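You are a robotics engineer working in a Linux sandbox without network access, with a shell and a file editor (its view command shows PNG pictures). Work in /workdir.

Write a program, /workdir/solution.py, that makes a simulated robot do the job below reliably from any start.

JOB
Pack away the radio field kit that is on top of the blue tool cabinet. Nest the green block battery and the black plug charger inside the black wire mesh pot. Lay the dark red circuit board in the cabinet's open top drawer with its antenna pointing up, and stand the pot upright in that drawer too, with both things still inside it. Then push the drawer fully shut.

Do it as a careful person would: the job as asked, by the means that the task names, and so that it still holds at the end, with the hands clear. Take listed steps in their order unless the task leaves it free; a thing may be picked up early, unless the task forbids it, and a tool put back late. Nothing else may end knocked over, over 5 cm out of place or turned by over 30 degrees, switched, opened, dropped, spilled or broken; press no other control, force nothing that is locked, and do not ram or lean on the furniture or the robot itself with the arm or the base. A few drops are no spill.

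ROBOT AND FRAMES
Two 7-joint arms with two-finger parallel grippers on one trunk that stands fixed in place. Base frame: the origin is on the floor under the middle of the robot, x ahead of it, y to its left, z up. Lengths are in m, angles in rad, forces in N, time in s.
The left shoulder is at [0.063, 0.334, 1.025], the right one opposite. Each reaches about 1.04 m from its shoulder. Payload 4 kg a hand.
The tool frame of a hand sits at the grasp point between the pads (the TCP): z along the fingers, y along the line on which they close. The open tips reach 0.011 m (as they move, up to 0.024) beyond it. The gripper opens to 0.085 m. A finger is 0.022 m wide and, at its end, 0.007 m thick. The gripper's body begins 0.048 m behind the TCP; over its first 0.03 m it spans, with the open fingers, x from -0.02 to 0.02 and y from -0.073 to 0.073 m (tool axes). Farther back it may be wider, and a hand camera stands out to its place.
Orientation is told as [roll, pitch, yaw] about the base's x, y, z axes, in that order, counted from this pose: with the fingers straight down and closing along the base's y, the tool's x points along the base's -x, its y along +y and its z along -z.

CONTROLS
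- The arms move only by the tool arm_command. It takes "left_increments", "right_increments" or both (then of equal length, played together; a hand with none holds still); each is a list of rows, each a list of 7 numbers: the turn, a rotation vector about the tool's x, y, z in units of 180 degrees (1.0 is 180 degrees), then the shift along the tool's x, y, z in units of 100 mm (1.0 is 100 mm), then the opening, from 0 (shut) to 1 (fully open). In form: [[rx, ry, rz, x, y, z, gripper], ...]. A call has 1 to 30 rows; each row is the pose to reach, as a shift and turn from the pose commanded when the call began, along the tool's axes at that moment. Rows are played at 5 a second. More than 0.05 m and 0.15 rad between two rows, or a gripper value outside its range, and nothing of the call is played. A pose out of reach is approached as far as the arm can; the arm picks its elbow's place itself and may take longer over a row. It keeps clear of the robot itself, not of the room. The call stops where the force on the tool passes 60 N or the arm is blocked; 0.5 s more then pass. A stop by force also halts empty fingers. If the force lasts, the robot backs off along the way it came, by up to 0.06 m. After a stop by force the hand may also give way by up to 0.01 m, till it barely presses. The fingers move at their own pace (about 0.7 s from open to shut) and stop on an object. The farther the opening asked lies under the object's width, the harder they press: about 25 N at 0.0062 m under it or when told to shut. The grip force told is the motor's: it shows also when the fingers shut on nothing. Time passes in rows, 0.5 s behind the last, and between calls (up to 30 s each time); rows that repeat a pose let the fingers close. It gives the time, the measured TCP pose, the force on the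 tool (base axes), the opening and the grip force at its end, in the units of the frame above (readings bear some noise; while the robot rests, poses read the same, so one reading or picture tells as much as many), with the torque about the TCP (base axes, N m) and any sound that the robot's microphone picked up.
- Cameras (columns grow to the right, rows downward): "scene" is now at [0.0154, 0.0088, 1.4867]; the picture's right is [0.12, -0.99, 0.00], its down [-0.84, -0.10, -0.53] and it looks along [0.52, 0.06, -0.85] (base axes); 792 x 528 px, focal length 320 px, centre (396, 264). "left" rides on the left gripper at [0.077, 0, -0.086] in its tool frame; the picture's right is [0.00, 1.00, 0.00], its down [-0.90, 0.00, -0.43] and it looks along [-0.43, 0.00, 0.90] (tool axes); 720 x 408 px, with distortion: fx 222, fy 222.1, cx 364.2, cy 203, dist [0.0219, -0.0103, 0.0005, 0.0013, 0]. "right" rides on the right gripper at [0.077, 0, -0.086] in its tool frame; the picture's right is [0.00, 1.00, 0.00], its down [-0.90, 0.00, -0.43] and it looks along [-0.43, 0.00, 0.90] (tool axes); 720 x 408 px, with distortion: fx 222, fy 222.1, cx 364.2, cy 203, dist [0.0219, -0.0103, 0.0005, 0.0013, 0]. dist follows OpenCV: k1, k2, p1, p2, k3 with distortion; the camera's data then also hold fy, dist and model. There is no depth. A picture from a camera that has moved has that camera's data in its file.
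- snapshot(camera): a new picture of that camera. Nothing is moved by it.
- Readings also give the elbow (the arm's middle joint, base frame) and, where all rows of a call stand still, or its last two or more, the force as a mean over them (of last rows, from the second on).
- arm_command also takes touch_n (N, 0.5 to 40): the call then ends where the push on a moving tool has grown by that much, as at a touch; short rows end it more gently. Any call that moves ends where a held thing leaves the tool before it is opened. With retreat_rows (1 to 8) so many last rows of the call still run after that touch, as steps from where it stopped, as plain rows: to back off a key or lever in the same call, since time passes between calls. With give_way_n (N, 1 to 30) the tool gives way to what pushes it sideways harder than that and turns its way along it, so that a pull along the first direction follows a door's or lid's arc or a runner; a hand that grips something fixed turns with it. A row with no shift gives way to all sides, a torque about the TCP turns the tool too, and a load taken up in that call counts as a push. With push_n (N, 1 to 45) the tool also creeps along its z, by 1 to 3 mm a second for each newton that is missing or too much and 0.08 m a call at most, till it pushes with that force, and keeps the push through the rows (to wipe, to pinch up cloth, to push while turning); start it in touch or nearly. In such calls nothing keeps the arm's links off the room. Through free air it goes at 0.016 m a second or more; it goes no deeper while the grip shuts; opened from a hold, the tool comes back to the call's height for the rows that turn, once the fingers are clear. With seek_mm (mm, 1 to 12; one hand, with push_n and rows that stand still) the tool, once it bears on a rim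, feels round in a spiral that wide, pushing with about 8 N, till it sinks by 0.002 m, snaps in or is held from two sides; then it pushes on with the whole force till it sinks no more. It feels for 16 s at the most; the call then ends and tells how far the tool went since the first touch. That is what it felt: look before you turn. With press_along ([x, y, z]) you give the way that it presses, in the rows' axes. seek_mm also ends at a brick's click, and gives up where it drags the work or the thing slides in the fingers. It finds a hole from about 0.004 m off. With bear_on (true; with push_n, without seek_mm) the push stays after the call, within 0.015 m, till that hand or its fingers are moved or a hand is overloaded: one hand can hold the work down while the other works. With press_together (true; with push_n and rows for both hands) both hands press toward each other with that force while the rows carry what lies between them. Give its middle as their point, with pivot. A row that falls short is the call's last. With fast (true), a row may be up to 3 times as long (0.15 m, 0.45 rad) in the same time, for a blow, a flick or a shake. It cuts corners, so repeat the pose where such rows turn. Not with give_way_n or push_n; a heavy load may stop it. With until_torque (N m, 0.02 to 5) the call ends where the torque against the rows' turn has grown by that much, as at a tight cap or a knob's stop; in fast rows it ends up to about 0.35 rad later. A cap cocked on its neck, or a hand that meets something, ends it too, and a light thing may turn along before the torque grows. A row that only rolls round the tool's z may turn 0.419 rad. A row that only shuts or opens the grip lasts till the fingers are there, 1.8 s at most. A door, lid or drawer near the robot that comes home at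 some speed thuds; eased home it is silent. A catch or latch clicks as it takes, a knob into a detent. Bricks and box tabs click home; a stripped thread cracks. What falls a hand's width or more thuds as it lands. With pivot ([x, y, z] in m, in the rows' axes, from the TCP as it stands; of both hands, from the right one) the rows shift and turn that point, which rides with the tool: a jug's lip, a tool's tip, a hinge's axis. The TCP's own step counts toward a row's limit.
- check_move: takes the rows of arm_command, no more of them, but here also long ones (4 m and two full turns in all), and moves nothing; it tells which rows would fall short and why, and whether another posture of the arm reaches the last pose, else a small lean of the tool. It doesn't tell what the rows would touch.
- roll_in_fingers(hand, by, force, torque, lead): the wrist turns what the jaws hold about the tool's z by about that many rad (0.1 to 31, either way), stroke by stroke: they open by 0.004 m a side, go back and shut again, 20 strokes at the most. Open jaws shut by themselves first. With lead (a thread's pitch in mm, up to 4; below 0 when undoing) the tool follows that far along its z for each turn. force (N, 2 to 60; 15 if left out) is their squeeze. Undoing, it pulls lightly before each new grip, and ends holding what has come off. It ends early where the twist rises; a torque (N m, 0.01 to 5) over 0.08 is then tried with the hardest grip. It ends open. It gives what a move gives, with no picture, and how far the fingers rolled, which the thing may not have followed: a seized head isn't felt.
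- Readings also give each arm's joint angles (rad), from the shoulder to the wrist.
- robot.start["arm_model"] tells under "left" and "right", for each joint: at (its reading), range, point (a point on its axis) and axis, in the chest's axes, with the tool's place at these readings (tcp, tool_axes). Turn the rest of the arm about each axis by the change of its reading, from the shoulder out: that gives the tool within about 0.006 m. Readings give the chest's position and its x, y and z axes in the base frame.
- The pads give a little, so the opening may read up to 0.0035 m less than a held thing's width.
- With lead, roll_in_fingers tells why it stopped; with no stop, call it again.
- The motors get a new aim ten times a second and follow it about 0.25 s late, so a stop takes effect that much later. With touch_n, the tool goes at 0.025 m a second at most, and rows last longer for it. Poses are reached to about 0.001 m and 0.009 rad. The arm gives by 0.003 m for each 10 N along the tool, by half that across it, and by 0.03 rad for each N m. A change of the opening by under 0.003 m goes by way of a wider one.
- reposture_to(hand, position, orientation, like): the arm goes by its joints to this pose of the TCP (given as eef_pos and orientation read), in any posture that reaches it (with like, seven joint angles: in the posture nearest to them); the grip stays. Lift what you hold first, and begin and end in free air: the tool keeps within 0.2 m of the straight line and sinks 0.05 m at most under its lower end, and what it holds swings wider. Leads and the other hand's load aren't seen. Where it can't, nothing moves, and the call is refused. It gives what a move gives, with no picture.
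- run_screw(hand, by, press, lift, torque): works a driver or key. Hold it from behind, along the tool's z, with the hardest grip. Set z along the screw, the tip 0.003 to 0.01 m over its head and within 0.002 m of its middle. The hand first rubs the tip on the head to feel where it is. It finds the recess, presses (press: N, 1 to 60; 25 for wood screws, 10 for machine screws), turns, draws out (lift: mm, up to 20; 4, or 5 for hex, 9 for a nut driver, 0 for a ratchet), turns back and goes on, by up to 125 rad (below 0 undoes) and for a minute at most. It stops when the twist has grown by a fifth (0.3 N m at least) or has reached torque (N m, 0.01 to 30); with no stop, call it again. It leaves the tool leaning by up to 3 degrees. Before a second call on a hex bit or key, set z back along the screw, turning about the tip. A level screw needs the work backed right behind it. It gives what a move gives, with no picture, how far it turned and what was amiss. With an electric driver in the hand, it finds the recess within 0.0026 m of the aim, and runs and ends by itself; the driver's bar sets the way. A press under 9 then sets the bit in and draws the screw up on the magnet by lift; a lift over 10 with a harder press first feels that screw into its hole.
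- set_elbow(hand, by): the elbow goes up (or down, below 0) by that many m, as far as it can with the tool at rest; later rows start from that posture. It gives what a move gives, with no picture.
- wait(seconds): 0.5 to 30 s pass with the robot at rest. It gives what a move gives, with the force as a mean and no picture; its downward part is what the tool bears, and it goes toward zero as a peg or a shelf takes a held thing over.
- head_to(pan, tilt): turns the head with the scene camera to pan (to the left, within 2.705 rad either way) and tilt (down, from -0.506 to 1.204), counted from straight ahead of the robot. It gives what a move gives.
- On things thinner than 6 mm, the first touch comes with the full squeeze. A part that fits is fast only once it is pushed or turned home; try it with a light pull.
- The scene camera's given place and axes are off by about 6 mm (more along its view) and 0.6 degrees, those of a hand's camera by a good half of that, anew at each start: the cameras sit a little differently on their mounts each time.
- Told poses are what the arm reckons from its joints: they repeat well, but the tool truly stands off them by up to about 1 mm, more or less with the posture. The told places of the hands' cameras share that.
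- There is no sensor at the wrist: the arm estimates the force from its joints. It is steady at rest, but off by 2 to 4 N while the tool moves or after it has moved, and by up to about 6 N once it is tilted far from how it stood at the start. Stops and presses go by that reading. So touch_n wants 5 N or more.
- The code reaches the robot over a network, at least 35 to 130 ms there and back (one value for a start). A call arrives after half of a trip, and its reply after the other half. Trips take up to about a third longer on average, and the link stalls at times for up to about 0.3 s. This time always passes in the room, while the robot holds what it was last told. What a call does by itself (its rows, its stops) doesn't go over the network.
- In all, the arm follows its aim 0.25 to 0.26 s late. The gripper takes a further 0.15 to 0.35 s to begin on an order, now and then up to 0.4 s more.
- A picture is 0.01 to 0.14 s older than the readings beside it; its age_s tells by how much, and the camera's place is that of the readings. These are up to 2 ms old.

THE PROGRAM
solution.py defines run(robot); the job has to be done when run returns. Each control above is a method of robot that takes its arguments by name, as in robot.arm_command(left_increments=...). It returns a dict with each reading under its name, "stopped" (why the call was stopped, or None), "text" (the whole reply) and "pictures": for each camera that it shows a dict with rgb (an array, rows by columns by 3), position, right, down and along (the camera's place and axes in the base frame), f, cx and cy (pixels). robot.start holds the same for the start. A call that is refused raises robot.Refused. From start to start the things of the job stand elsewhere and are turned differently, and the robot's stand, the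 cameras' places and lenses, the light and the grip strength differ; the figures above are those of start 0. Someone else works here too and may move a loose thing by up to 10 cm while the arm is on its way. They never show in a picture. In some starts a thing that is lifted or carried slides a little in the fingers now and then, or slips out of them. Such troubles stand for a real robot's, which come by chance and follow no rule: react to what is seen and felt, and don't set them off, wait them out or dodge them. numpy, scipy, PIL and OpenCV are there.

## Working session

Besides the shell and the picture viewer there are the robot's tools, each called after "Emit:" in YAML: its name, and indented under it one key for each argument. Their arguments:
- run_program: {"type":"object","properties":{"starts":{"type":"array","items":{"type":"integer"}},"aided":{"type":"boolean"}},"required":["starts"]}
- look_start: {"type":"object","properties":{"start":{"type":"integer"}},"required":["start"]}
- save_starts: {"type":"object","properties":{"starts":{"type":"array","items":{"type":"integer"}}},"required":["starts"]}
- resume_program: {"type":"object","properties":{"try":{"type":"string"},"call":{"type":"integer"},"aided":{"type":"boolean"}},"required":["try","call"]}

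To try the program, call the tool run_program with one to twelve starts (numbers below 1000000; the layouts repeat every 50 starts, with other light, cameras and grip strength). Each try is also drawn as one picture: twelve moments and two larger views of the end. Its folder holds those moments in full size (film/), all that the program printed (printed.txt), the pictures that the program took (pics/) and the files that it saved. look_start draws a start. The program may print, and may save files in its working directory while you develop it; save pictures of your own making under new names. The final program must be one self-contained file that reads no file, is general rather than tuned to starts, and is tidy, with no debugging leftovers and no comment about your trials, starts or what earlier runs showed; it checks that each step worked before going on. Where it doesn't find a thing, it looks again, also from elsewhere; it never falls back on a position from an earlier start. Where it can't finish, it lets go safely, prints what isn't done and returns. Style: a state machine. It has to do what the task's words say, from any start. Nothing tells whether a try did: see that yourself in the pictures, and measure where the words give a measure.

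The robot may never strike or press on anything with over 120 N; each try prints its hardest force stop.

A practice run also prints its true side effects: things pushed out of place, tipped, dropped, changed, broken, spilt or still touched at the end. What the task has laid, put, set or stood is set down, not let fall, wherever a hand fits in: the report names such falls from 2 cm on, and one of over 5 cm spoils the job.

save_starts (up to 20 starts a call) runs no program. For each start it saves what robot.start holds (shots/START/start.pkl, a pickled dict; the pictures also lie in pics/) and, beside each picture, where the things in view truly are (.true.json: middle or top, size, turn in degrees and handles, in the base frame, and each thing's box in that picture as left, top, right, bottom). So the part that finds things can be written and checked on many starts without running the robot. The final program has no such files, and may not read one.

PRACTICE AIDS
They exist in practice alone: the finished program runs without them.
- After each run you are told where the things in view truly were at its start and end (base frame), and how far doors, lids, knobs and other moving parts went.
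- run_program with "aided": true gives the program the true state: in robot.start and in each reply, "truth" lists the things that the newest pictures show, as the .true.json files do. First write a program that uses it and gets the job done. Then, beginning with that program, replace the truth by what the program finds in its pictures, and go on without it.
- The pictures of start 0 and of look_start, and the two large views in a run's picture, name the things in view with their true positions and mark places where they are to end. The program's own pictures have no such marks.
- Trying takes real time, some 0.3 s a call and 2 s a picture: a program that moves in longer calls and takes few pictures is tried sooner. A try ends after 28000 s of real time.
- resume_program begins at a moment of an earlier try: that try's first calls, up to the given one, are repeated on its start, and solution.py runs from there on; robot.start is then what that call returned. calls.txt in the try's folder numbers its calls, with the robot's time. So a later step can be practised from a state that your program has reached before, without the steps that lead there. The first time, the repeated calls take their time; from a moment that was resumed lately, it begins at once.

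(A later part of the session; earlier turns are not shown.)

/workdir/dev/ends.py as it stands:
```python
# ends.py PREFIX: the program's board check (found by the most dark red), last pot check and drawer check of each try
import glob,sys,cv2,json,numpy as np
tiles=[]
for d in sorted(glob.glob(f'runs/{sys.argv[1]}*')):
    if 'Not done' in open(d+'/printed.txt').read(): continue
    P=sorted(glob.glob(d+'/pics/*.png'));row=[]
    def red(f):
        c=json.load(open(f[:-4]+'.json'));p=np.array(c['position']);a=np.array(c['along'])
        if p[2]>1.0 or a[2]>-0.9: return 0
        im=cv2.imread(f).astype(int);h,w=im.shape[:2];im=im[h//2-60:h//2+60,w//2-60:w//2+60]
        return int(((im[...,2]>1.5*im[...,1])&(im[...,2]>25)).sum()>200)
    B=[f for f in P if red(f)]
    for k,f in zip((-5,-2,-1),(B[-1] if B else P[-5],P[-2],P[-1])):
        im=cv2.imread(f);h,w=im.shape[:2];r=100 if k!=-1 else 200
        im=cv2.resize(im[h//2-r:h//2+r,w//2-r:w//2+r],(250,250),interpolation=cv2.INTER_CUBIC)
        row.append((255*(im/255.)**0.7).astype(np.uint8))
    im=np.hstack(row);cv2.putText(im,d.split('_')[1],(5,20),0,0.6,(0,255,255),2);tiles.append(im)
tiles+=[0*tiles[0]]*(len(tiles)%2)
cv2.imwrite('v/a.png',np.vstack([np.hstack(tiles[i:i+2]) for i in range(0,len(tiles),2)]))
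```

View /workdir/v/b.png

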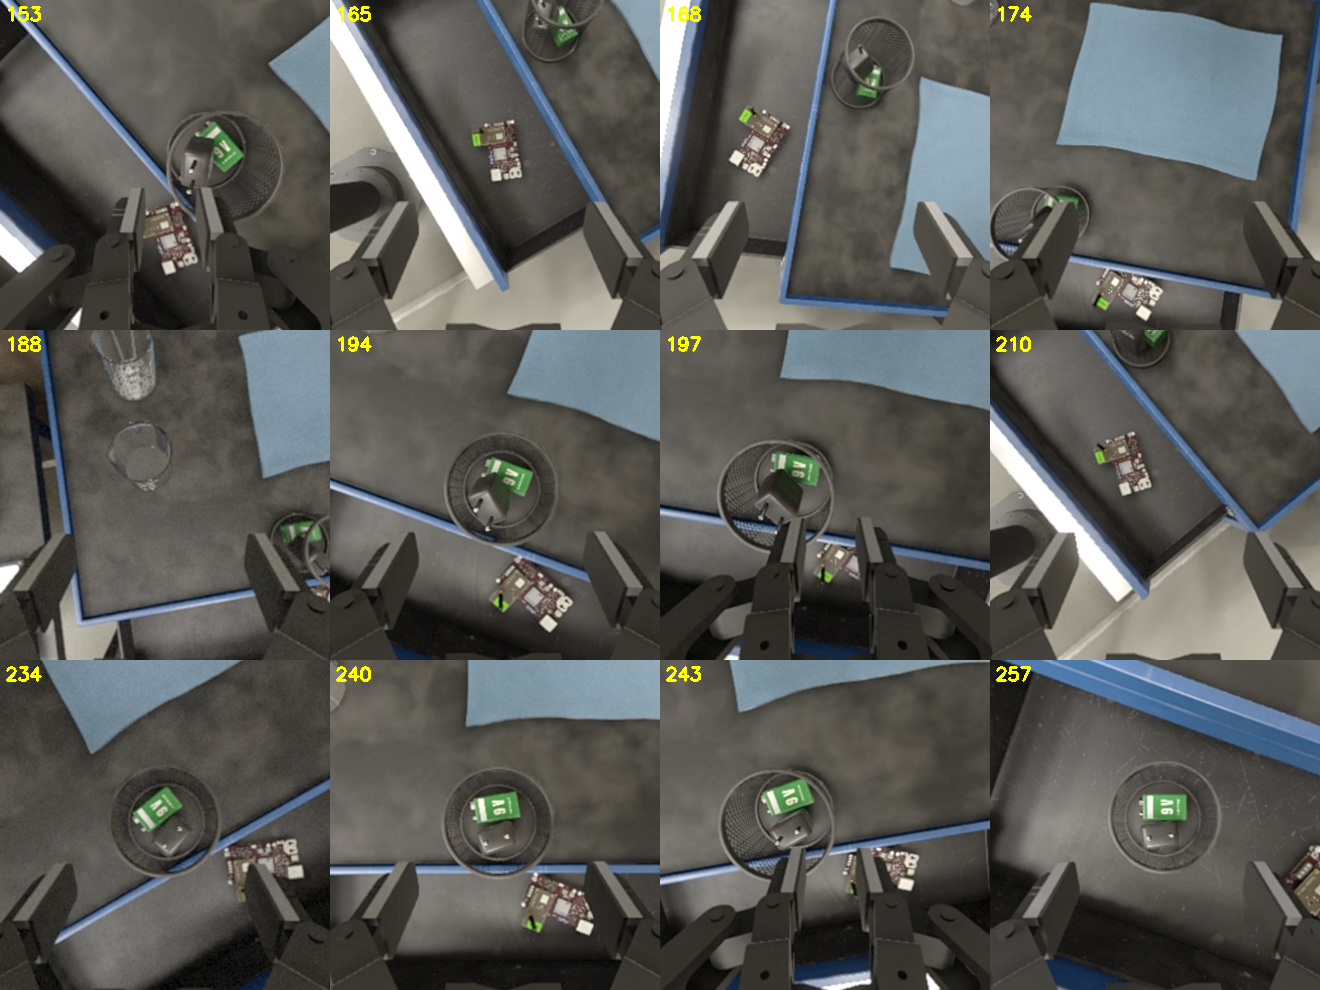

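```bash
cd /workdir; for d in runs/03[25689]_*; do python3 - $d <<'E'
import sys,re
d=sys.argv[1];L=open(d+'/printed.txt').read().splitlines()
done=[]
for i,l in enumerate(L):
    if 'left the tool' in l or 'no longer' in l or 'did not get the' in l:
        nxt=[x for x in L[i+1:] if x.startswith('The ') and 'moved' not in x]
        print(d[5:],re.sub(r'the (left|right) arm did not get through: stopped in ','',l)[:60],'->',nxt[0][:40] if nxt else None)
E
done
```

```text
032_start42 CARRY: row 10 (right hand): the held thing left the tool; th -> The pot is on a handier spot.
032_start42 CARRY: row 8 (left hand): the held thing left the tool; the  -> The charger is in the pot.
032_start49 CARRY: row 11 (right hand): the held thing left the tool; th -> The pot is on a handier spot.
032_start49 GRASP: the fingers did not get the battery -> The battery is in the pot.
035_start7027 CARRY: row 13 (right hand): the held thing left the tool; th -> The charger is in the pot.
035_start7027 GRASP: the fingers did not get the pot -> The pot is in the drawer.
035_start7033 CARRY: row 8 (left hand): the held thing left the tool; the  -> The charger is in the pot.
035_start7042 CARRY: row 6 (right hand): the held thing left the tool; the -> The pot is in the drawer.
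035_start7046 CARRY: row 6 (right hand): the held thing left the tool; the -> The circuit board is in the drawer.
036_start8001 CARRY: row 1 (right hand): the held thing left the tool; the -> The battery is in the pot.
036_start8001 CARRY: row 2 (right hand): the held thing left the tool; the -> The battery is in the pot.
036_start8019 CARRY: row 12 (left hand): the held thing left the tool; the -> None
038_start9003 CARRY: row 3 (left hand): the held thing left the tool; the  -> None
038_start9006 CARRY: row 3 (right hand): the held thing left the tool; the -> The battery is in the pot.
038_start9010 GRASP: the fingers did not get the pot -> The pot is in the drawer.
038_start9022 CARRY: row 10 (left hand): the held thing left the tool; the -> The battery is in the pot.
038_start9030 CARRY: row 2 (left hand): the held thing left the tool; the  -> The pot is in the drawer.
038_start9036 CARRY: the battery is no longer in the fingers -> The charger is in the pot.
038_start9036 SET_DOWN: row 1 (left hand): the held thing left the tool; t -> The charger is in the pot.
038_start9042 CARRY: row 11 (left hand): the held thing left the tool; the -> The charger is in the pot.
038_start9042 CARRY: row 1 (right hand): the held thing left the tool; the -> The pot is in the drawer.
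038_start9042 CARRY: row 9 (right hand): the held thing left the tool; the -> The pot is in the drawer.
039_start10011 CARRY: row 1 (right hand): the held thing left the tool; the -> The pot is in the drawer.
039_start10017 GRASP: the fingers did not get the pot -> The pot is in the drawer.
039_start10045 CARRY: row 1 (right hand): the held thing left the tool; the -> The pot is in the drawer.
039_start10048 GRASP: the fingers did not get the pot -> The pot is in the drawer.
039_start10048 CARRY: row 10 (right hand): the held thing left the tool; th -> The pot is in the drawer.
```

```bash
cd /workdir; cat src/10_model.py
```

```text
"""Pack the radio field kit into the top drawer of the blue tool cabinet.

A state machine (class Job) looks at the cabinet, nests the battery and the charger in the
pot, lays the board in the drawer, stands the pot beside it and pushes the drawer shut.
Everything is located in the cameras' pictures; only the sizes of the robot, the furniture
and the things are built in. Poses are 4 x 4 matrices in the base frame, in m and rad.
"""
from collections import Counter
from contextlib import suppress
from copy import copy
from dataclasses import dataclass, field, replace
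from enum import Enum, auto
from itertools import product

import cv2
import numpy as np
from scipy.optimize import least_squares
from scipy.spatial.transform import Rotation

# ---------------------------------------------------------------------------- geometry

X, Y, Z = np.eye(3)
DEG = np.pi / 180


def shift(offset):
    """The translation(s) by offset."""
    offset = np.asarray(offset, float)
    pose = np.tile(np.eye(4), offset.shape[:-1] + (1, 1))
    pose[..., :3, 3] = offset
    return pose


def turn(axis, angle=1.0):
    """The rotation(s) by angle about axis."""
    vector = np.asarray(angle, float)[..., None] * axis
    pose = shift(np.zeros_like(vector))
    matrices = Rotation.from_rotvec(vector.reshape(-1, 3)).as_matrix()
    pose[..., :3, :3] = matrices.reshape(vector.shape[:-1] + (3, 3))
    return pose


def inverse(pose):
    return np.linalg.inv(pose)


def place(pose):
    return pose[..., :3, 3]


def axes_of(pose):
    """The pose(s) moved to the origin."""
    return shift(-place(pose)) @ pose


def carry(pose, points):
    """The points (n x 3) as seen from outside the pose(s)."""
    return points @ np.swapaxes(pose[..., :3, :3], -1, -2) + pose[..., None, :3, 3]


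def rotation_vector(pose):
    return Rotation.from_matrix(pose[..., :3, :3]).as_rotvec()


def length(vector):
    return np.linalg.norm(vector, axis=-1)


def difference(first, second):
    """How far apart two poses are, and by how much they are turned against each other."""
    return length(place(first) - place(second)), length(rotation_vector(inverse(first) @ second))


def levelled(pose):
    """The pose's axes, turned the shortest way until one of them is upright."""
    steepest = pose[:3, np.abs(pose[2, :3]).argmax()]
    up = steepest * np.sign(steepest[2])
    return turn(unit(np.cross(up, Z)), np.arccos(min(up[2], 1))) @ axes_of(pose)


def unit(vector):
    return vector / np.maximum(length(vector), 1e-9)[..., None]


def grid(*ranges):
    """All combinations of the values, as one array for each range."""
    return [values.ravel() for values in np.meshgrid(*ranges, indexing="ij")]


def ring(radius, height, count):
    angle = np.linspace(0, 2 * np.pi, count, endpoint=False)
    return np.stack([radius * np.cos(angle), radius * np.sin(angle), 0 * angle + height], -1)


@dataclass
class Box:
    low: tuple
    high: tuple

    @property
    def middle(self):
        return (np.array(self.low) + self.high) / 2

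    @property
    def half(self):
        return (np.array(self.high) - self.low) / 2

    def points(self):
        return np.array(list(product(*zip(self.low, self.high))))

    def edge_points(self, spacing=0.02):
        steps = [np.linspace(a, b, int((b - a) / spacing) + 2) for a, b in zip(self.low, self.high)]
        points = np.stack(grid(*steps), -1)
        return points[np.isclose(np.abs(points - self.middle), self.half).sum(1) >= 2]

    def distance(self, points):
        over = np.abs(points - self.middle) - self.half
        return length(np.maximum(over, 0)) + np.minimum(over.max(-1), 0)


@dataclass
class Tube:
    """An upright cylinder about the z axis; solid if inner is 0."""
    inner: float
    outer: float
    low: float
    high: float

    def points(self):
        return np.vstack([ring(self.outer, z, 16) for z in (self.low, self.high)])

    def edge_points(self, spacing=0.05):
        heights = np.linspace(self.low, self.high, int((self.high - self.low) / spacing) + 2)
        return np.vstack([ring(self.outer, z, 12) for z in heights])

    def distance(self, points):
        radius = length(points[..., :2])
        across = np.maximum(radius - self.outer, self.inner - radius if self.inner else -1)
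        along = np.maximum(points[..., 2] - self.high, self.low - points[..., 2])
        outside = np.hypot(np.maximum(across, 0), np.maximum(along, 0))
        return outside + np.minimum(np.maximum(across, along), 0)


@dataclass
class Body:
    """A rigid set of boxes and tubes at a pose."""
    parts: list
    pose: np.ndarray = field(default_factory=lambda: np.eye(4))

    def distance(self, points):
        own = (points - place(self.pose)) @ self.pose[:3, :3]
        return np.min([part.distance(own) for part in self.parts], axis=0)


def clearance(bodies, poses, balls):
    """For each pose, the least gap between the balls (x, y, z, radius) on it and the bodies."""
    centres = carry(poses, balls[:, :3])
    return np.min([(body.distance(centres) - balls[:, 3]).min(-1) for body in bodies], axis=0)


# ---------------------------------------------------------------------------- the things

BATTERY, CHARGER, BOARD, POT, BEAKER = "battery", "charger", "circuit board", "pot", "beaker"
POT_INNER, POT_OUTER, POT_HEIGHT, POT_FLOOR = 0.036, 0.040, 0.098, 0.004
BEAKER_RADIUS, BEAKER_HEIGHT = 0.037, 0.096  # with its spout
CLOTH_THICKNESS = 0.004

SHAPES = {
    BATTERY: [Box((-0.013, -0.009, -0.024), (0.013, 0.009, 0.021)),
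              Box((-0.010, -0.004, 0.021), (0.010, 0.004, 0.024))],
    CHARGER: [Box((-0.031, -0.018, -0.012), (0.012, 0.018, 0.012)),
              Box((0.012, -0.0115, -0.002), (0.031, 0.0115, 0.002))],
    BOARD: [Box((-0.0305, -0.058, -0.008), (0.0305, 0.058, -0.0005)),  # the board itself
            Box((0.0125, 0.037, -0.001), (0.031, 0.059, 0.014)),       # its network jack
            Box((-0.0305, -0.058, -0.001), (-0.008, 0.058, 0.007)),    # its buttons
            Box((-0.007, -0.048, -0.001), (0.058, -0.016, 0.013)),     # the radio module
            Box((0.032, -0.044, 0.013), (0.041, -0.035, 0.062))],      # the antenna
    POT: [Tube(POT_INNER, POT_OUTER, -POT_HEIGHT / 2, POT_HEIGHT / 2),
          Tube(0, POT_OUTER, -POT_HEIGHT / 2, POT_FLOOR - POT_HEIGHT / 2)],
}
SOLIDS = {**SHAPES, POT: [Tube(0, POT_OUTER, -POT_HEIGHT / 2, POT_HEIGHT / 2)],
          BEAKER: [Tube(0, BEAKER_RADIUS, -BEAKER_HEIGHT / 2, BEAKER_HEIGHT / 2)]}


def outline(name):
    """Points that span the thing, in its own frame."""
    return np.vstack([part.points() for part in SHAPES[name]])


def specks(name):
    """Balls of no size along the thing's edges."""
    points = np.vstack([part.edge_points() for part in SOLIDS[name]])
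    return np.c_[points, np.zeros(len(points))]


def lowest(name, pose):
    return carry(pose, outline(name))[..., 2].min(-1)


def resting(name, pose, level):
    """The pose(s), raised or lowered so that the thing stands on that level."""
    return shift((level - lowest(name, pose))[..., None] * Z) @ pose


# ---------------------------------------------------------------------------- the cabinet
# Its frame lies on the floor under the middle of its top, with x toward its back.

TOP, LIP_TOP, DRAWER_FLOOR, DRAWER_TOP, HANDLE_HEIGHT = 0.85, 0.8605, 0.706, 0.821, 0.803
MAT_HALF, TOP_HALF = np.array([0.222, 0.322]), np.array([0.230, 0.330])
DRAWER_HALF, PANEL_HALF, PANEL_THICKNESS, HANDLE_DEPTH = 0.29, 0.305, 0.016, 0.033
SIDE_WALL, BACK_WALL = -0.49, 0.24
GAP = 0.004  # the least room that any planned move leaves


def furniture(drawer_out):
    """The cabinet, its drawer and what adjoins it; fingertips may come close to the floors."""
    (x, y), (mat_x, mat_y) = TOP_HALF, MAT_HALF
    panel = -x - drawer_out
    parts = [Box((-x, -y, DRAWER_TOP), (x, y, TOP - GAP)),
             Box((panel, -y, 0), (x, y, DRAWER_FLOOR - GAP)),
             Box((panel, -PANEL_HALF, 0), (panel + PANEL_THICKNESS, PANEL_HALF, DRAWER_TOP)),
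             Box((panel - HANDLE_DEPTH, -PANEL_HALF, 0.79), (panel, PANEL_HALF, DRAWER_TOP - GAP)),
             Box((-2, -2, 0), (1, SIDE_WALL + 0.02, 3)),
             Box((BACK_WALL, -2, 0), (1, 2, 3)),
             Box((-2, y + 0.03, 0), (1, 2, 0.90))]
    for sign in (-1, 1):
        xs, ys = sorted([sign * mat_x, sign * x]), sorted([sign * mat_y, sign * y])
        sides = sorted([sign * DRAWER_HALF, sign * y])
        parts += [Box((xs[0], -y, DRAWER_TOP), (xs[1], y, LIP_TOP)),
                  Box((-x, ys[0], DRAWER_TOP), (x, ys[1], LIP_TOP)),
                  Box((panel, sides[0], 0), (x, sides[1], DRAWER_TOP))]
    return parts


# ---------------------------------------------------------------------------- the robot

SIDES = ("left", "right")
MIRROR = {"left": np.eye(4), "right": np.diag([1.0, -1.0, 1.0, 1.0])}
SHOULDER = np.array([0.06, 0.33, 1.025])
UPPER_ARM, FOREARM, HAND = 0.4208, 0.3143, 0.3097
FULL_OPENING = 0.085
FINGERS_DOWN = np.diag([-1.0, 1.0, -1.0, 1.0])
PARKED = {"left": shift([0.32, 0.40, 1.15]) @ turn(Z, np.pi) @ FINGERS_DOWN,
          "right": shift([0.32, -0.32, 1.15]) @ turn(Z, np.pi) @ FINGERS_DOWN}
HAND_CAMERA = shift([0.077, 0, -0.086]) @ turn(Y, -25.5 * DEG) @ turn(Z, 90 * DEG)
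TRUNK = Body([Box((-0.2, -0.46, 0), (0.16, 0.46, 0.92)), Box((-0.2, -0.09, 0), (0.10, 0.09, 1.7))])


def posture(side, pose):
    """The joint angles that reach the pose(s) with the elbow up, and how far the wrist is out."""
    pose = MIRROR[side] @ pose @ MIRROR[side]
    wrist = place(pose) - HAND * pose[..., :3, 2] - SHOULDER
    reach = length(wrist)
    span = np.clip(reach, 0.15, UPPER_ARM + FOREARM - 1e-4)
    heading = np.arctan2(wrist[..., 1], wrist[..., 0])
    bend = np.arccos((span ** 2 - UPPER_ARM ** 2 - FOREARM ** 2) / (2 * UPPER_ARM * FOREARM))
    lean = (np.arccos(wrist[..., 2] / reach)
            - np.arccos((span ** 2 + UPPER_ARM ** 2 - FOREARM ** 2) / (2 * span * UPPER_ARM)))
    hand = turn(Y, -lean - bend) @ turn(Z, -heading) @ pose
    joints = [-heading, lean, 0 * lean, bend, np.arctan2(hand[..., 1, 2], hand[..., 0, 2]),
              np.arccos(np.clip(hand[..., 2, 2], -1, 1)), np.arctan2(-hand[..., 2, 1], hand[..., 2, 0])]
    return np.stack(joints, -1), reach


def tool_pose(side, joints):
    """The pose(s) of the tool at these joint angles."""
    q = np.moveaxis(joints, -1, 0)
    pose = (shift(SHOULDER) @ turn(Z, -q[0]) @ turn(Y, q[1]) @ turn(Z, q[2]) @ shift(UPPER_ARM * Z)
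            @ turn(Y, q[3]) @ turn(Z, q[4]) @ shift(FOREARM * Z)
            @ turn(Y, q[5]) @ turn(Z, q[6] + np.pi) @ shift(HAND * Z))
    return MIRROR[side] @ pose @ MIRROR[side]


def elbow_place(side, pose):
    """Where the elbow is when it is held up."""
    heading, lean = posture(side, pose)[0][:2]
    return place(MIRROR[side] @ shift(SHOULDER) @ turn(Z, -heading) @ turn(Y, lean) @ shift(UPPER_ARM * Z))


def strain(side, pose):
    """0 for pose(s) that the arm takes with ease, rising toward its limits, infinite beyond."""
    joints, reach = posture(side, pose)
    q = np.abs(np.moveaxis(joints, -1, 0))
    used = np.stack([(reach - 0.69) / 0.041, (q[0] - 1.3) / 0.6, (q[3] - 2.15) / 0.27, (q[4] - 1.3) / 0.7,
                     (q[5] - 1.8) / 0.19, (0.6 - q[5]) / 0.35, (q[6] - 2.3) / 0.55])
    return np.where(used.max(0) > 1, np.inf, (np.maximum(used, 0) ** 2).sum(0))


def fingertip(opening):
    """How far the fingertips reach beyond the TCP."""
    return np.sqrt(0.0575 ** 2 - (opening / 2 - 0.0057) ** 2) - 0.0332


PAD_BALLS = 16  # so many of the hand's balls, the first ones, make up the fingers' ends


def hand_balls(opening):
    """Balls (x, y, z, radius) that cover the hand and the wrist, in the tool frame."""
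    tip, half = fingertip(opening), opening / 2
    finger = [(0.004, 0.004, 0.004), (0.004, 0.013, 0.004), (0.0045, 0.022, 0.0045), (0.006, 0.031, 0.005),
              (0.008, 0.037, 0.006), (0.010, 0.043, 0.007), (0.022, 0.051, 0.009)]
    balls = [(x, sign * (half + out), tip - back, radius)
             for out, back, radius in finger for sign in (-1, 1) for x in (-0.007, 0.007)]
    for sign in (-1, 1):
        balls += [(0, sign * (half + 0.007), tip - 0.060, 0.019), (0, sign * (0.5 * half + 0.036), tip - 0.072, 0.016),
                  (0, sign * (0.15 * half + 0.049), tip - 0.092, 0.016)]
    balls += [(0, 0, -0.072, 0.026), (0, 0, -0.10, 0.042), (0, 0, -0.135, 0.047), (0, 0, -0.17, 0.048),
              (0, 0, -0.21, 0.048), (0, 0, -0.26, 0.05), (0, 0, -HAND, 0.06),
              (0.055, 0, -0.12, 0.02), (0.056, 0, -0.148, 0.023)]
    for sign in (-1, 1):
        balls += [(0.083, sign * 0.008, -0.099, 0.027), (0.056, sign * 0.03, -0.148, 0.024),
                  (-0.046, sign * 0.008, -0.101, 0.017), (-0.046, sign * 0.008, -0.12, 0.017)]
    return np.array(balls)


HAND_BALLS = len(hand_balls(0))
```

```bash
cd /workdir; grep -n -E '#|"""' src/30_vision.py | cut -c1-140
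```

```text
3:# ---------------------------------------------------------------------------- pictures
5:GREEN, LIME, RED, TINT, LIGHT, GLINT, BLUE, EDGE, EDGE_ACROSS = range(9)  # the maps made of each picture
6:FINGER_BALLS = 35  # so many of the hand's balls, the first ones, can show in its camera
7:USUAL_TINT = (0.08, 0.02, -0.10)  # of grey things in warm indoor light, as logarithms
16:    """The picture without its colour cast, with its greys at about 100 and its glare white."""
26:    """Colours, lightness, small glints and the edges' directions (as doubled angles), each up to about 1."""
44:    """A picture without its lens's distortion, and where it was taken from."""
47:        """mounts holds how each camera truly sits, against its told pose; a zoom below 1 suits near things."""
57:        self.free = np.zeros(self.maps.shape[1:], np.float32)  # how far one can see at each pixel
68:        """Leaves out the pixels of these solids, which are given by their corners and ride on the pose."""
80:        """This view without those things."""
87:        """Notes that the cabinet's top hides what is under it."""
94:        """The pixels and depths of points that ride on the pose(s)."""
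100:        """Where the pixels' rays meet that height."""
108:        """The values of the map(s) at the pixels, which are given in two tables."""
114:# ---------------------------------------------------------------------------- patterns
115:# A pattern tells how a thing looks, as probes: points on it where a map should be high or low.
122:    """Probes that share the weight; along is the direction of an edge.
125:    """
137:    """Yields, for each border of the box's faces, points on it, its direction, length and the two faces' normals."""
148:    """The box's visible edges, with that weight for each m."""
154:    """The map is high just within the box's outline, and low just outside it."""
161:    """The map is high just within a level rectangle, and low just outside it."""
172:    """The two upright lines of a cylinder's outline."""
180:    """The probes, counting only while the thing's x axis is upright (STANDING) or level (LYING)."""
187:    """Lines beside or on the charger's prongs, which its casing hides from behind."""
192:CASING = Box((-0.0303, -0.0173, -0.0113), (0.0113, 0.0173, 0.0113))  # within its rounded edges
221:    """For each pose, how well the pattern fits the picture, and how well it could at best."""
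248:    """The poses, moved along x and y and turned about their own upright."""
253:    """The poses, each moved by about reach at most to where the score peaks, and their scores; best first."""
263:    """The best of the poses, leaving out those that hardly differ from a better one."""
272:# ---------------------------------------------------------------------------- the cabinet in the pictures
286:    """The edges of the lip's top behind which this view sees no more blue; they face into the lip."""
298:    """The lip's edge points that the view shows, the pixels at which it does and their directions across the edge."""
314:    """Fits the cabinet's pose and the cameras' mounts to the lip's edges; returns the pose and the misfit in pixels."""
316:    usual = np.array([0.003] * 3 + [0.35 * DEG] * 3)  # by how much a camera is off its told pose
337:    """The cabinet's pose, sought that far around a place, or None."""
346:    """How far the top drawer is out, or None."""
354:    """The patch of the mat that the blue cloth covers, or None."""
370:# ---------------------------------------------------------------------------- the things in the pictures
372:# The map in which a thing stands out, and its points that do.
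376:# The ways it can lie.
379:# The share of a perfect fit that something else may reach by chance.
381:SURE = 0.08     # a fit that is better than chance by this share is beyond doubt
382:IN_PLACE = 0.4  # the least fit of a thing that has not been moved
386:    """The pixels at which the map has a peak, the highest first."""
393:    """Poses on that level at which the thing may be; possible is a test for its place."""
412:    """A score for poses of the thing: above 0 where the pictures speak for it, below where against."""
421:    """The thing's pose on the mat or in the drawer, or None, and how sure that is; near narrows the search."""
456:    """The poses of the known beakers and of further ones that show at least that surely."""
466:    """Whether the picture shows that the thing is no longer within a few mm of the pose."""
472:    """What a look into the pot shows: the battery by its green, the charger by its shiny prongs or sharp edges."""
```

Emit:
run_program:
  starts: [11000,11002,11004,11005,11009,11014,11015,11016,11018,11021]
  aided: false

```text
start 11000: the program ran to its end; ended at 284 s after 128 calls; force stops 0; side effects: none; picture: runs/040_start11000/film.png
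truly, at the start (base frame, m): block battery middle [0.601, 0.283, 0.874], turned 36.0 degrees; pen pot middle [0.606, -0.065, 0.899], turned -93.0 degrees; plug charger middle [0.617, 0.105, 0.862], turned -104.0 degrees; dark red radio development board middle [0.59, -0.206, 0.858], turned 28.0 degrees; top tool cabinet drawer inside top [0.516, 0.01, 0.706], turned -90.0 degrees; top tool cabinet drawer middle [0.419, 0.01, 0.741], slid to 0.2 (shut 0.0, open 0.375); TARE key middle [0.461, 0.447, 0.822], slid to -0.0 (shut 0.0, open 0.002); stub antenna middle [0.642, -0.224, 0.896], turned 28.0 degrees; radio module middle [0.627, -0.222, 0.867], turned 28.0 degrees; parts scale middle [0.515, 0.485, 0.811], turned -90.0 degrees; purple pasted board middle [0.515, 0.64, 0.801], turned -78.0 degrees
truly, at the end (base frame, m): top tool cabinet drawer middle [0.619, 0.01, 0.741], slid to -0.0 (shut 0.0, open 0.375); TARE key middle [0.461, 0.447, 0.822], slid to -0.0 (shut 0.0, open 0.002); parts scale middle [0.515, 0.485, 0.811], turned -90.0 degrees
truly, parts that move: top tool cabinet drawer slides from 0 (shut) to 375 (open) mm: 200 at the start, -0 to 200 on the way, -0 at the end; TARE key slides from 0 (shut) to 2 (open) mm: -0 at the start, -0 to -0 on the way, -0 at the end; hot plate switch turns from -12 (shut) to 12 (open) degrees: -12 at the start, -12 to -12 on the way, -12 at the end; hot plate heat knob turns from -120 (shut) to 120 (open) degrees: -0 at the start, -0 to -0 on the way, -0 at the end; hot plate cooling rotor turns from 0 (shut) to 360 (open) degrees: 0 at the start, 0 to 0 on the way, 0 at the end
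The battery is in the pot.
The charger is in the pot.
The circuit board is in the drawer.
The pot is in the drawer.
The drawer is shut, and the job is done.

start 11002: the program ran to its end; ended at 318 s after 152 calls; force stops 0; side effects: none; picture: runs/040_start11002/film.png
truly, at the start (base frame, m): block battery middle [0.61, 0.1, 0.874], turned -174.0 degrees; pen pot middle [0.593, -0.04, 0.899], turned -139.0 degrees; plug charger middle [0.602, 0.19, 0.862], turned -129.0 degrees; dark red radio development board middle [0.562, -0.257, 0.858], turned 9.0 degrees; top tool cabinet drawer inside top [0.516, -0.04, 0.706], turned -90.0 degrees; top tool cabinet drawer middle [0.419, -0.04, 0.741], slid to 0.2 (shut 0.0, open 0.375); stub antenna middle [0.605, -0.291, 0.896], turned 9.0 degrees; radio module middle [0.592, -0.284, 0.867], turned 9.0 degrees
truly, at the end (base frame, m): top tool cabinet drawer middle [0.619, -0.04, 0.741], slid to -0.0 (shut 0.0, open 0.375); TARE key middle [0.461, 0.397, 0.822], slid to -0.0 (shut 0.0, open 0.002); parts scale middle [0.515, 0.435, 0.811], turned -90.0 degrees; purple pasted board middle [0.515, 0.59, 0.801], turned -78.0 degrees
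truly, parts that move: top tool cabinet drawer slides from 0 (shut) to 375 (open) mm: 200 at the start, -0 to 200 on the way, -0 at the end; TARE key slides from 0 (shut) to 2 (open) mm: -0 at the start, -0 to -0 on the way, -0 at the end; hot plate switch turns from -12 (shut) to 12 (open) degrees: -12 at the start, -12 to -12 on the way, -12 at the end; hot plate heat knob turns from -120 (shut) to 120 (open) degrees: -0 at the start, -0 to -0 on the way, -0 at the end
The battery is in the pot.
The charger is in the pot.
The circuit board is in the drawer.
The pot is in the drawer.
The drawer is shut, and the job is done.

start 11004: the program ran to its end; ended at 356 s after 172 calls; force stops 0; side effects: none; picture: runs/040_start11004/film.png
truly, at the start (base frame, m): block battery middle [0.849, 0.025, 0.874], turned 143.0 degrees; pen pot middle [0.77, -0.06, 0.899], turned -90.0 degrees; plug charger middle [0.74, 0.196, 0.862], turned -137.0 degrees; dark red radio development board middle [0.749, -0.215, 0.859], turned 112.0 degrees; top tool cabinet drawer inside top [0.716, -0.04, 0.706], turned -90.0 degrees; top tool cabinet drawer middle [0.619, -0.04, 0.741], slid to 0.2 (shut 0.0, open 0.375)
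truly, at the end (base frame, m): block battery middle [0.83, 0.02, 0.719], turned -136.0 degrees; pen pot middle [0.841, 0.029, 0.755], turned -74.0 degrees; plug charger middle [0.859, 0.036, 0.753], turned 44.0 degrees; dark red radio development board middle [0.807, -0.177, 0.714], turned 156.0 degrees; top tool cabinet drawer middle [0.819, -0.04, 0.741], slid to -0.0 (shut 0.0, open 0.375)
truly, parts that move: top tool cabinet drawer slides from 0 (shut) to 375 (open) mm: 200 at the start, -0 to 200 on the way, -0 at the end; TARE key slides from 0 (shut) to 2 (open) mm: -0 at the start, -0 to -0 on the way, -0 at the end; hot plate switch turns from -12 (shut) to 12 (open) degrees: -12 at the start, -12 to -12 on the way, -12 at the end; hot plate heat knob turns from -120 (shut) to 120 (open) degrees: -0 at the start, -0 to -0 on the way, -0 at the end
CARRY: the left arm did not get through: stopped in row 8 (left hand): the held thing left the tool; the commanded pose is now the measured one
The charger has been moved.
The charger is in the pot.
The circuit board is in the drawer.
The pot is in the drawer.
The drawer is shut, and the job is done.

start 11005: the program ran to its end; ended at 285 s after 133 calls; force stops 0; side effects: none; picture: runs/040_start11005/film.png
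truly, at the start (base frame, m): block battery middle [0.641, -0.037, 0.874], turned 91.0 degrees; pen pot middle [0.696, 0.047, 0.899], turned -170.0 degrees; plug charger middle [0.537, 0.025, 0.862], turned 126.0 degrees; dark red radio development board middle [0.578, -0.278, 0.858], turned -16.0 degrees; top tool cabinet drawer inside top [0.516, -0.04, 0.706], turned -90.0 degrees; top tool cabinet drawer middle [0.419, -0.04, 0.741], slid to 0.2 (shut 0.0, open 0.375)
truly, at the end (base frame, m): top tool cabinet drawer middle [0.619, -0.04, 0.741], slid to -0.0 (shut 0.0, open 0.375); TARE key middle [0.461, 0.397, 0.822], slid to -0.0 (shut 0.0, open 0.002); parts scale middle [0.515, 0.435, 0.811], turned -90.0 degrees; purple pasted board middle [0.515, 0.59, 0.801], turned -78.0 degrees
truly, parts that move: top tool cabinet drawer slides from 0 (shut) to 375 (open) mm: 200 at the start, -0 to 200 on the way, -0 at the end; TARE key slides from 0 (shut) to 2 (open) mm: -0 at the start, -0 to -0 on the way, -0 at the end; hot plate switch turns from -12 (shut) to 12 (open) degrees: -12 at the start, -12 to -12 on the way, -12 at the end; hot plate heat knob turns from -120 (shut) to 120 (open) degrees: -0 at the start, -0 to -0 on the way, -0 at the end; development board RESET button slides from 0 (shut) to 1 (open) mm: -0 at the start, -0 to -0 on the way, -0 at the end; hot plate cooling rotor turns from 0 (shut) to 360 (open) degrees: 0 at the start, 0 to 0 on the way, 0 at the end
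The battery is in the pot.
The charger is in the pot.
The circuit board is in the drawer.
The pot is in the drawer.
The drawer is shut, and the job is done.

start 11009: the program ran to its end; ended at 322 s after 153 calls; force stops 0; side effects: none; picture: runs/040_start11009/film.png
truly, at the start (base frame, m): block battery middle [0.886, -0.035, 0.874], turned 178.0 degrees; pen pot middle [0.799, -0.014, 0.899], turned -69.0 degrees; plug charger middle [0.901, 0.095, 0.862], turned 174.0 degrees; dark red radio development board middle [0.842, -0.19, 0.858], turned -179.0 degrees; top tool cabinet drawer inside top [0.766, 0.01, 0.706], turned -90.0 degrees; top tool cabinet drawer middle [0.669, 0.01, 0.741], slid to 0.2 (shut 0.0, open 0.375); stub antenna middle [0.803, -0.151, 0.896], turned -179.0 degrees
truly, at the end (base frame, m): top tool cabinet drawer middle [0.869, 0.01, 0.741], slid to -0.0 (shut 0.0, open 0.375)
truly, parts that move: top tool cabinet drawer slides from 0 (shut) to 375 (open) mm: 200 at the start, -0 to 200 on the way, -0 at the end; TARE key slides from 0 (shut) to 2 (open) mm: -0 at the start, -0 to -0 on the way, -0 at the end; hot plate switch turns from -12 (shut) to 12 (open) degrees: -12 at the start, -12 to -12 on the way, -12 at the end; hot plate heat knob turns from -120 (shut) to 120 (open) degrees: -0 at the start, -0 to -0 on the way, -0 at the end; hot plate cooling rotor turns from 0 (shut) to 360 (open) degrees: 0 at the start, 0 to 0 on the way, 0 at the end; second tool cabinet drawer slides from 0 (shut) to 375 (open) mm: 0 at the start, 0 to 0 on the way, 0 at the end
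The pot is on a handier spot.
The battery is in the pot.
The charger is in the pot.
The circuit board is in the drawer.
The pot is in the drawer.
The drawer is shut, and the job is done.

start 11014: the program ran to its end; ended at 281 s after 135 calls; force stops 0; side effects: none; picture: runs/040_start11014/film.png
truly, at the start (base frame, m): block battery middle [0.803, 0.056, 0.874], turned -141.0 degrees; pen pot middle [0.551, 0.109, 0.899], turned -40.0 degrees; plug charger middle [0.703, 0.037, 0.862], turned -132.0 degrees; dark red radio development board middle [0.573, -0.283, 0.858], turned -35.0 degrees; top tool cabinet drawer inside top [0.516, -0.04, 0.706], turned -90.0 degrees; top tool cabinet drawer middle [0.419, -0.04, 0.741], slid to 0.2 (shut 0.0, open 0.375); empty beaker middle [0.7, 0.16, 0.897], turned -90.0 degrees; TARE key middle [0.461, 0.397, 0.822], slid to -0.0 (shut 0.0, open 0.002); stub antenna middle [0.581, -0.337, 0.896], turned -35.0 degrees; parts scale middle [0.515, 0.435, 0.811], turned -90.0 degrees; radio module middle [0.576, -0.323, 0.867], turned -35.0 degrees
truly, at the end (base frame, m): top tool cabinet drawer middle [0.619, -0.04, 0.741], slid to -0.0 (shut 0.0, open 0.375); TARE key middle [0.461, 0.397, 0.822], slid to -0.0 (shut 0.0, open 0.002); parts scale middle [0.515, 0.435, 0.811], turned -90.0 degrees; purple pasted board middle [0.515, 0.59, 0.801], turned -78.0 degrees
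truly, parts that move: top tool cabinet drawer slides from 0 (shut) to 375 (open) mm: 200 at the start, -0 to 200 on the way, -0 at the end; TARE key slides from 0 (shut) to 2 (open) mm: -0 at the start, -0 to -0 on the way, -0 at the end; hot plate switch turns from -12 (shut) to 12 (open) degrees: -12 at the start, -12 to -12 on the way, -12 at the end; hot plate heat knob turns from -120 (shut) to 120 (open) degrees: -0 at the start, -0 to -0 on the way, -0 at the end; hot plate cooling rotor turns from 0 (shut) to 360 (open) degrees: 0 at the start, 0 to 0 on the way, 0 at the end
The battery is in the pot.
The charger is in the pot.
The circuit board is in the drawer.
The pot is in the drawer.
The drawer is shut, and the job is done.

start 11015: the program ran to its end; ended at 285 s after 136 calls; force stops 0; side effects: none; picture: runs/040_start11015/film.png
truly, at the start (base frame, m): block battery middle [0.671, 0.184, 0.874], turned -166.0 degrees; pen pot middle [0.593, -0.013, 0.899], turned 79.0 degrees; plug charger middle [0.674, 0.038, 0.862], turned -94.0 degrees; dark red radio development board middle [0.61, -0.338, 0.858], turned 35.0 degrees; top tool cabinet drawer inside top [0.566, -0.09, 0.706], turned -90.0 degrees; top tool cabinet drawer middle [0.469, -0.09, 0.741], slid to 0.2 (shut 0.0, open 0.375); purple pasted board middle [0.565, 0.54, 0.801], turned -78.0 degrees; TARE key middle [0.511, 0.347, 0.822], slid to -0.0 (shut 0.0, open 0.002); parts scale middle [0.565, 0.385, 0.811], turned -90.0 degrees
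truly, at the end (base frame, m): top tool cabinet drawer middle [0.669, -0.09, 0.741], slid to -0.0 (shut 0.0, open 0.375); TARE key middle [0.511, 0.347, 0.822], slid to -0.0 (shut 0.0, open 0.002); parts scale middle [0.565, 0.385, 0.811], turned -90.0 degrees; purple pasted board middle [0.565, 0.54, 0.801], turned -78.0 degrees
truly, parts that move: top tool cabinet drawer slides from 0 (shut) to 375 (open) mm: 200 at the start, -0 to 200 on the way, -0 at the end; TARE key slides from 0 (shut) to 2 (open) mm: -0 at the start, -0 to -0 on the way, -0 at the end; hot plate switch turns from -12 (shut) to 12 (open) degrees: -12 at the start, -12 to -12 on the way, -12 at the end; hot plate heat knob turns from -120 (shut) to 120 (open) degrees: -0 at the start, -0 to -0 on the way, -0 at the end; hot plate cooling rotor turns from 0 (shut) to 360 (open) degrees: 0 at the start, 0 to 0 on the way, 0 at the end
The battery is in the pot.
The charger is in the pot.
The circuit board is in the drawer.
The pot is in the drawer.
The drawer is shut, and the job is done.

start 11016: the program ran to its end; ended at 284 s after 130 calls; force stops 0; side effects: none; picture: runs/040_start11016/film.png
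truly, at the start (base frame, m): block battery middle [0.589, 0.115, 0.874], turned 110.0 degrees; pen pot middle [0.608, 0.007, 0.899], turned 105.0 degrees; plug charger middle [0.718, 0.064, 0.862], turned -99.0 degrees; dark red radio development board middle [0.623, -0.176, 0.858], turned 50.0 degrees; top tool cabinet drawer inside top [0.566, -0.04, 0.706], turned -90.0 degrees; top tool cabinet drawer middle [0.469, -0.04, 0.741], slid to 0.2 (shut 0.0, open 0.375); stub antenna middle [0.677, -0.172, 0.896], turned 50.0 degrees
truly, at the end (base frame, m): top tool cabinet drawer middle [0.669, -0.04, 0.741], slid to -0.0 (shut 0.0, open 0.375); TARE key middle [0.511, 0.397, 0.822], slid to -0.0 (shut 0.0, open 0.002); parts scale middle [0.565, 0.435, 0.811], turned -90.0 degrees
truly, parts that move: top tool cabinet drawer slides from 0 (shut) to 375 (open) mm: 200 at the start, -0 to 200 on the way, -0 at the end; TARE key slides from 0 (shut) to 2 (open) mm: -0 at the start, -0 to -0 on the way, -0 at the end; hot plate switch turns from -12 (shut) to 12 (open) degrees: -12 at the start, -12 to -12 on the way, -12 at the end; hot plate heat knob turns from -120 (shut) to 120 (open) degrees: -0 at the start, -0 to -0 on the way, -0 at the end
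The battery is in the pot.
The charger is in the pot.
The circuit board is in the drawer.
The pot is in the drawer.
The drawer is shut, and the job is done.

start 11018: the program ran to its end; ended at 364 s after 168 calls; force stops 0; side effects: none; picture: runs/040_start11018/film.png
truly, at the start (base frame, m): block battery middle [0.947, 0.149, 0.874], turned -177.0 degrees; pen pot middle [0.723, 0.109, 0.899], turned 84.0 degrees; plug charger middle [0.75, -0.003, 0.862], turned -102.0 degrees; dark red radio development board middle [0.736, -0.23, 0.858], turned 162.0 degrees; top tool cabinet drawer inside top [0.666, 0.01, 0.706], turned -90.0 degrees; top tool cabinet drawer middle [0.569, 0.01, 0.741], slid to 0.2 (shut 0.0, open 0.375)
truly, at the end (base frame, m): top tool cabinet drawer middle [0.769, 0.01, 0.741], slid to -0.0 (shut 0.0, open 0.375); TARE key middle [0.611, 0.447, 0.822], slid to -0.0 (shut 0.0, open 0.002)
truly, parts that move: top tool cabinet drawer slides from 0 (shut) to 375 (open) mm: 200 at the start, -0 to 200 on the way, -0 at the end; TARE key slides from 0 (shut) to 2 (open) mm: -0 at the start, -0 to -0 on the way, -0 at the end; hot plate switch turns from -12 (shut) to 12 (open) degrees: -12 at the start, -12 to -12 on the way, -12 at the end; hot plate heat knob turns from -120 (shut) to 120 (open) degrees: -0 at the start, -0 to -0 on the way, -0 at the end; hot plate cooling rotor turns from 0 (shut) to 360 (open) degrees: 0 at the start, 0 to 0 on the way, 0 at the end; second tool cabinet drawer slides from 0 (shut) to 375 (open) mm: 0 at the start, 0 to 0 on the way, 0 at the end
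The battery is on a handier spot.
The battery is in the pot.
The charger has been moved.
The charger is in the pot.
The circuit board is in the drawer.
The pot is in the drawer.
The drawer is shut, and the job is done.

start 11021: the program ran to its end; ended at 290 s after 133 calls; force stops 0; side effects: none; picture: runs/040_start11021/film.png
truly, at the start (base frame, m): block battery middle [0.592, -0.184, 0.874], turned -13.0 degrees; pen pot middle [0.75, -0.001, 0.899], turned -4.0 degrees; plug charger middle [0.603, 0.165, 0.862], turned 75.0 degrees; dark red radio development board middle [0.634, -0.354, 0.859], turned 167.0 degrees; top tool cabinet drawer inside top [0.566, -0.09, 0.706], turned -90.0 degrees; top tool cabinet drawer middle [0.469, -0.09, 0.741], slid to 0.2 (shut 0.0, open 0.375); stub antenna middle [0.606, -0.306, 0.896], turned 167.0 degrees; radio module middle [0.616, -0.317, 0.867], turned 167.0 degrees
truly, at the end (base frame, m): top tool cabinet drawer middle [0.669, -0.09, 0.741], slid to -0.0 (shut 0.0, open 0.375); TARE key middle [0.511, 0.347, 0.822], slid to -0.0 (shut 0.0, open 0.002); parts scale middle [0.565, 0.385, 0.811], turned -90.0 degrees; purple pasted board middle [0.565, 0.54, 0.801], turned -78.0 degrees
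truly, parts that move: top tool cabinet drawer slides from 0 (shut) to 375 (open) mm: 200 at the start, -0 to 200 on the way, -0 at the end; TARE key slides from 0 (shut) to 2 (open) mm: -0 at the start, -0 to -0 on the way, -0 at the end; hot plate switch turns from -12 (shut) to 12 (open) degrees: -12 at the start, -12 to -12 on the way, -12 at the end; hot plate heat knob turns from -120 (shut) to 120 (open) degrees: -0 at the start, -0 to -0 on the way, -0 at the end
The battery is in the pot.
The charger is in the pot.
The circuit board is in the drawer.
The pot is in the drawer.
The drawer is shut, and the job is done.
```

```bash
cd /workdir; python3 dev/ends.py 040
```

```text
(no output)
```

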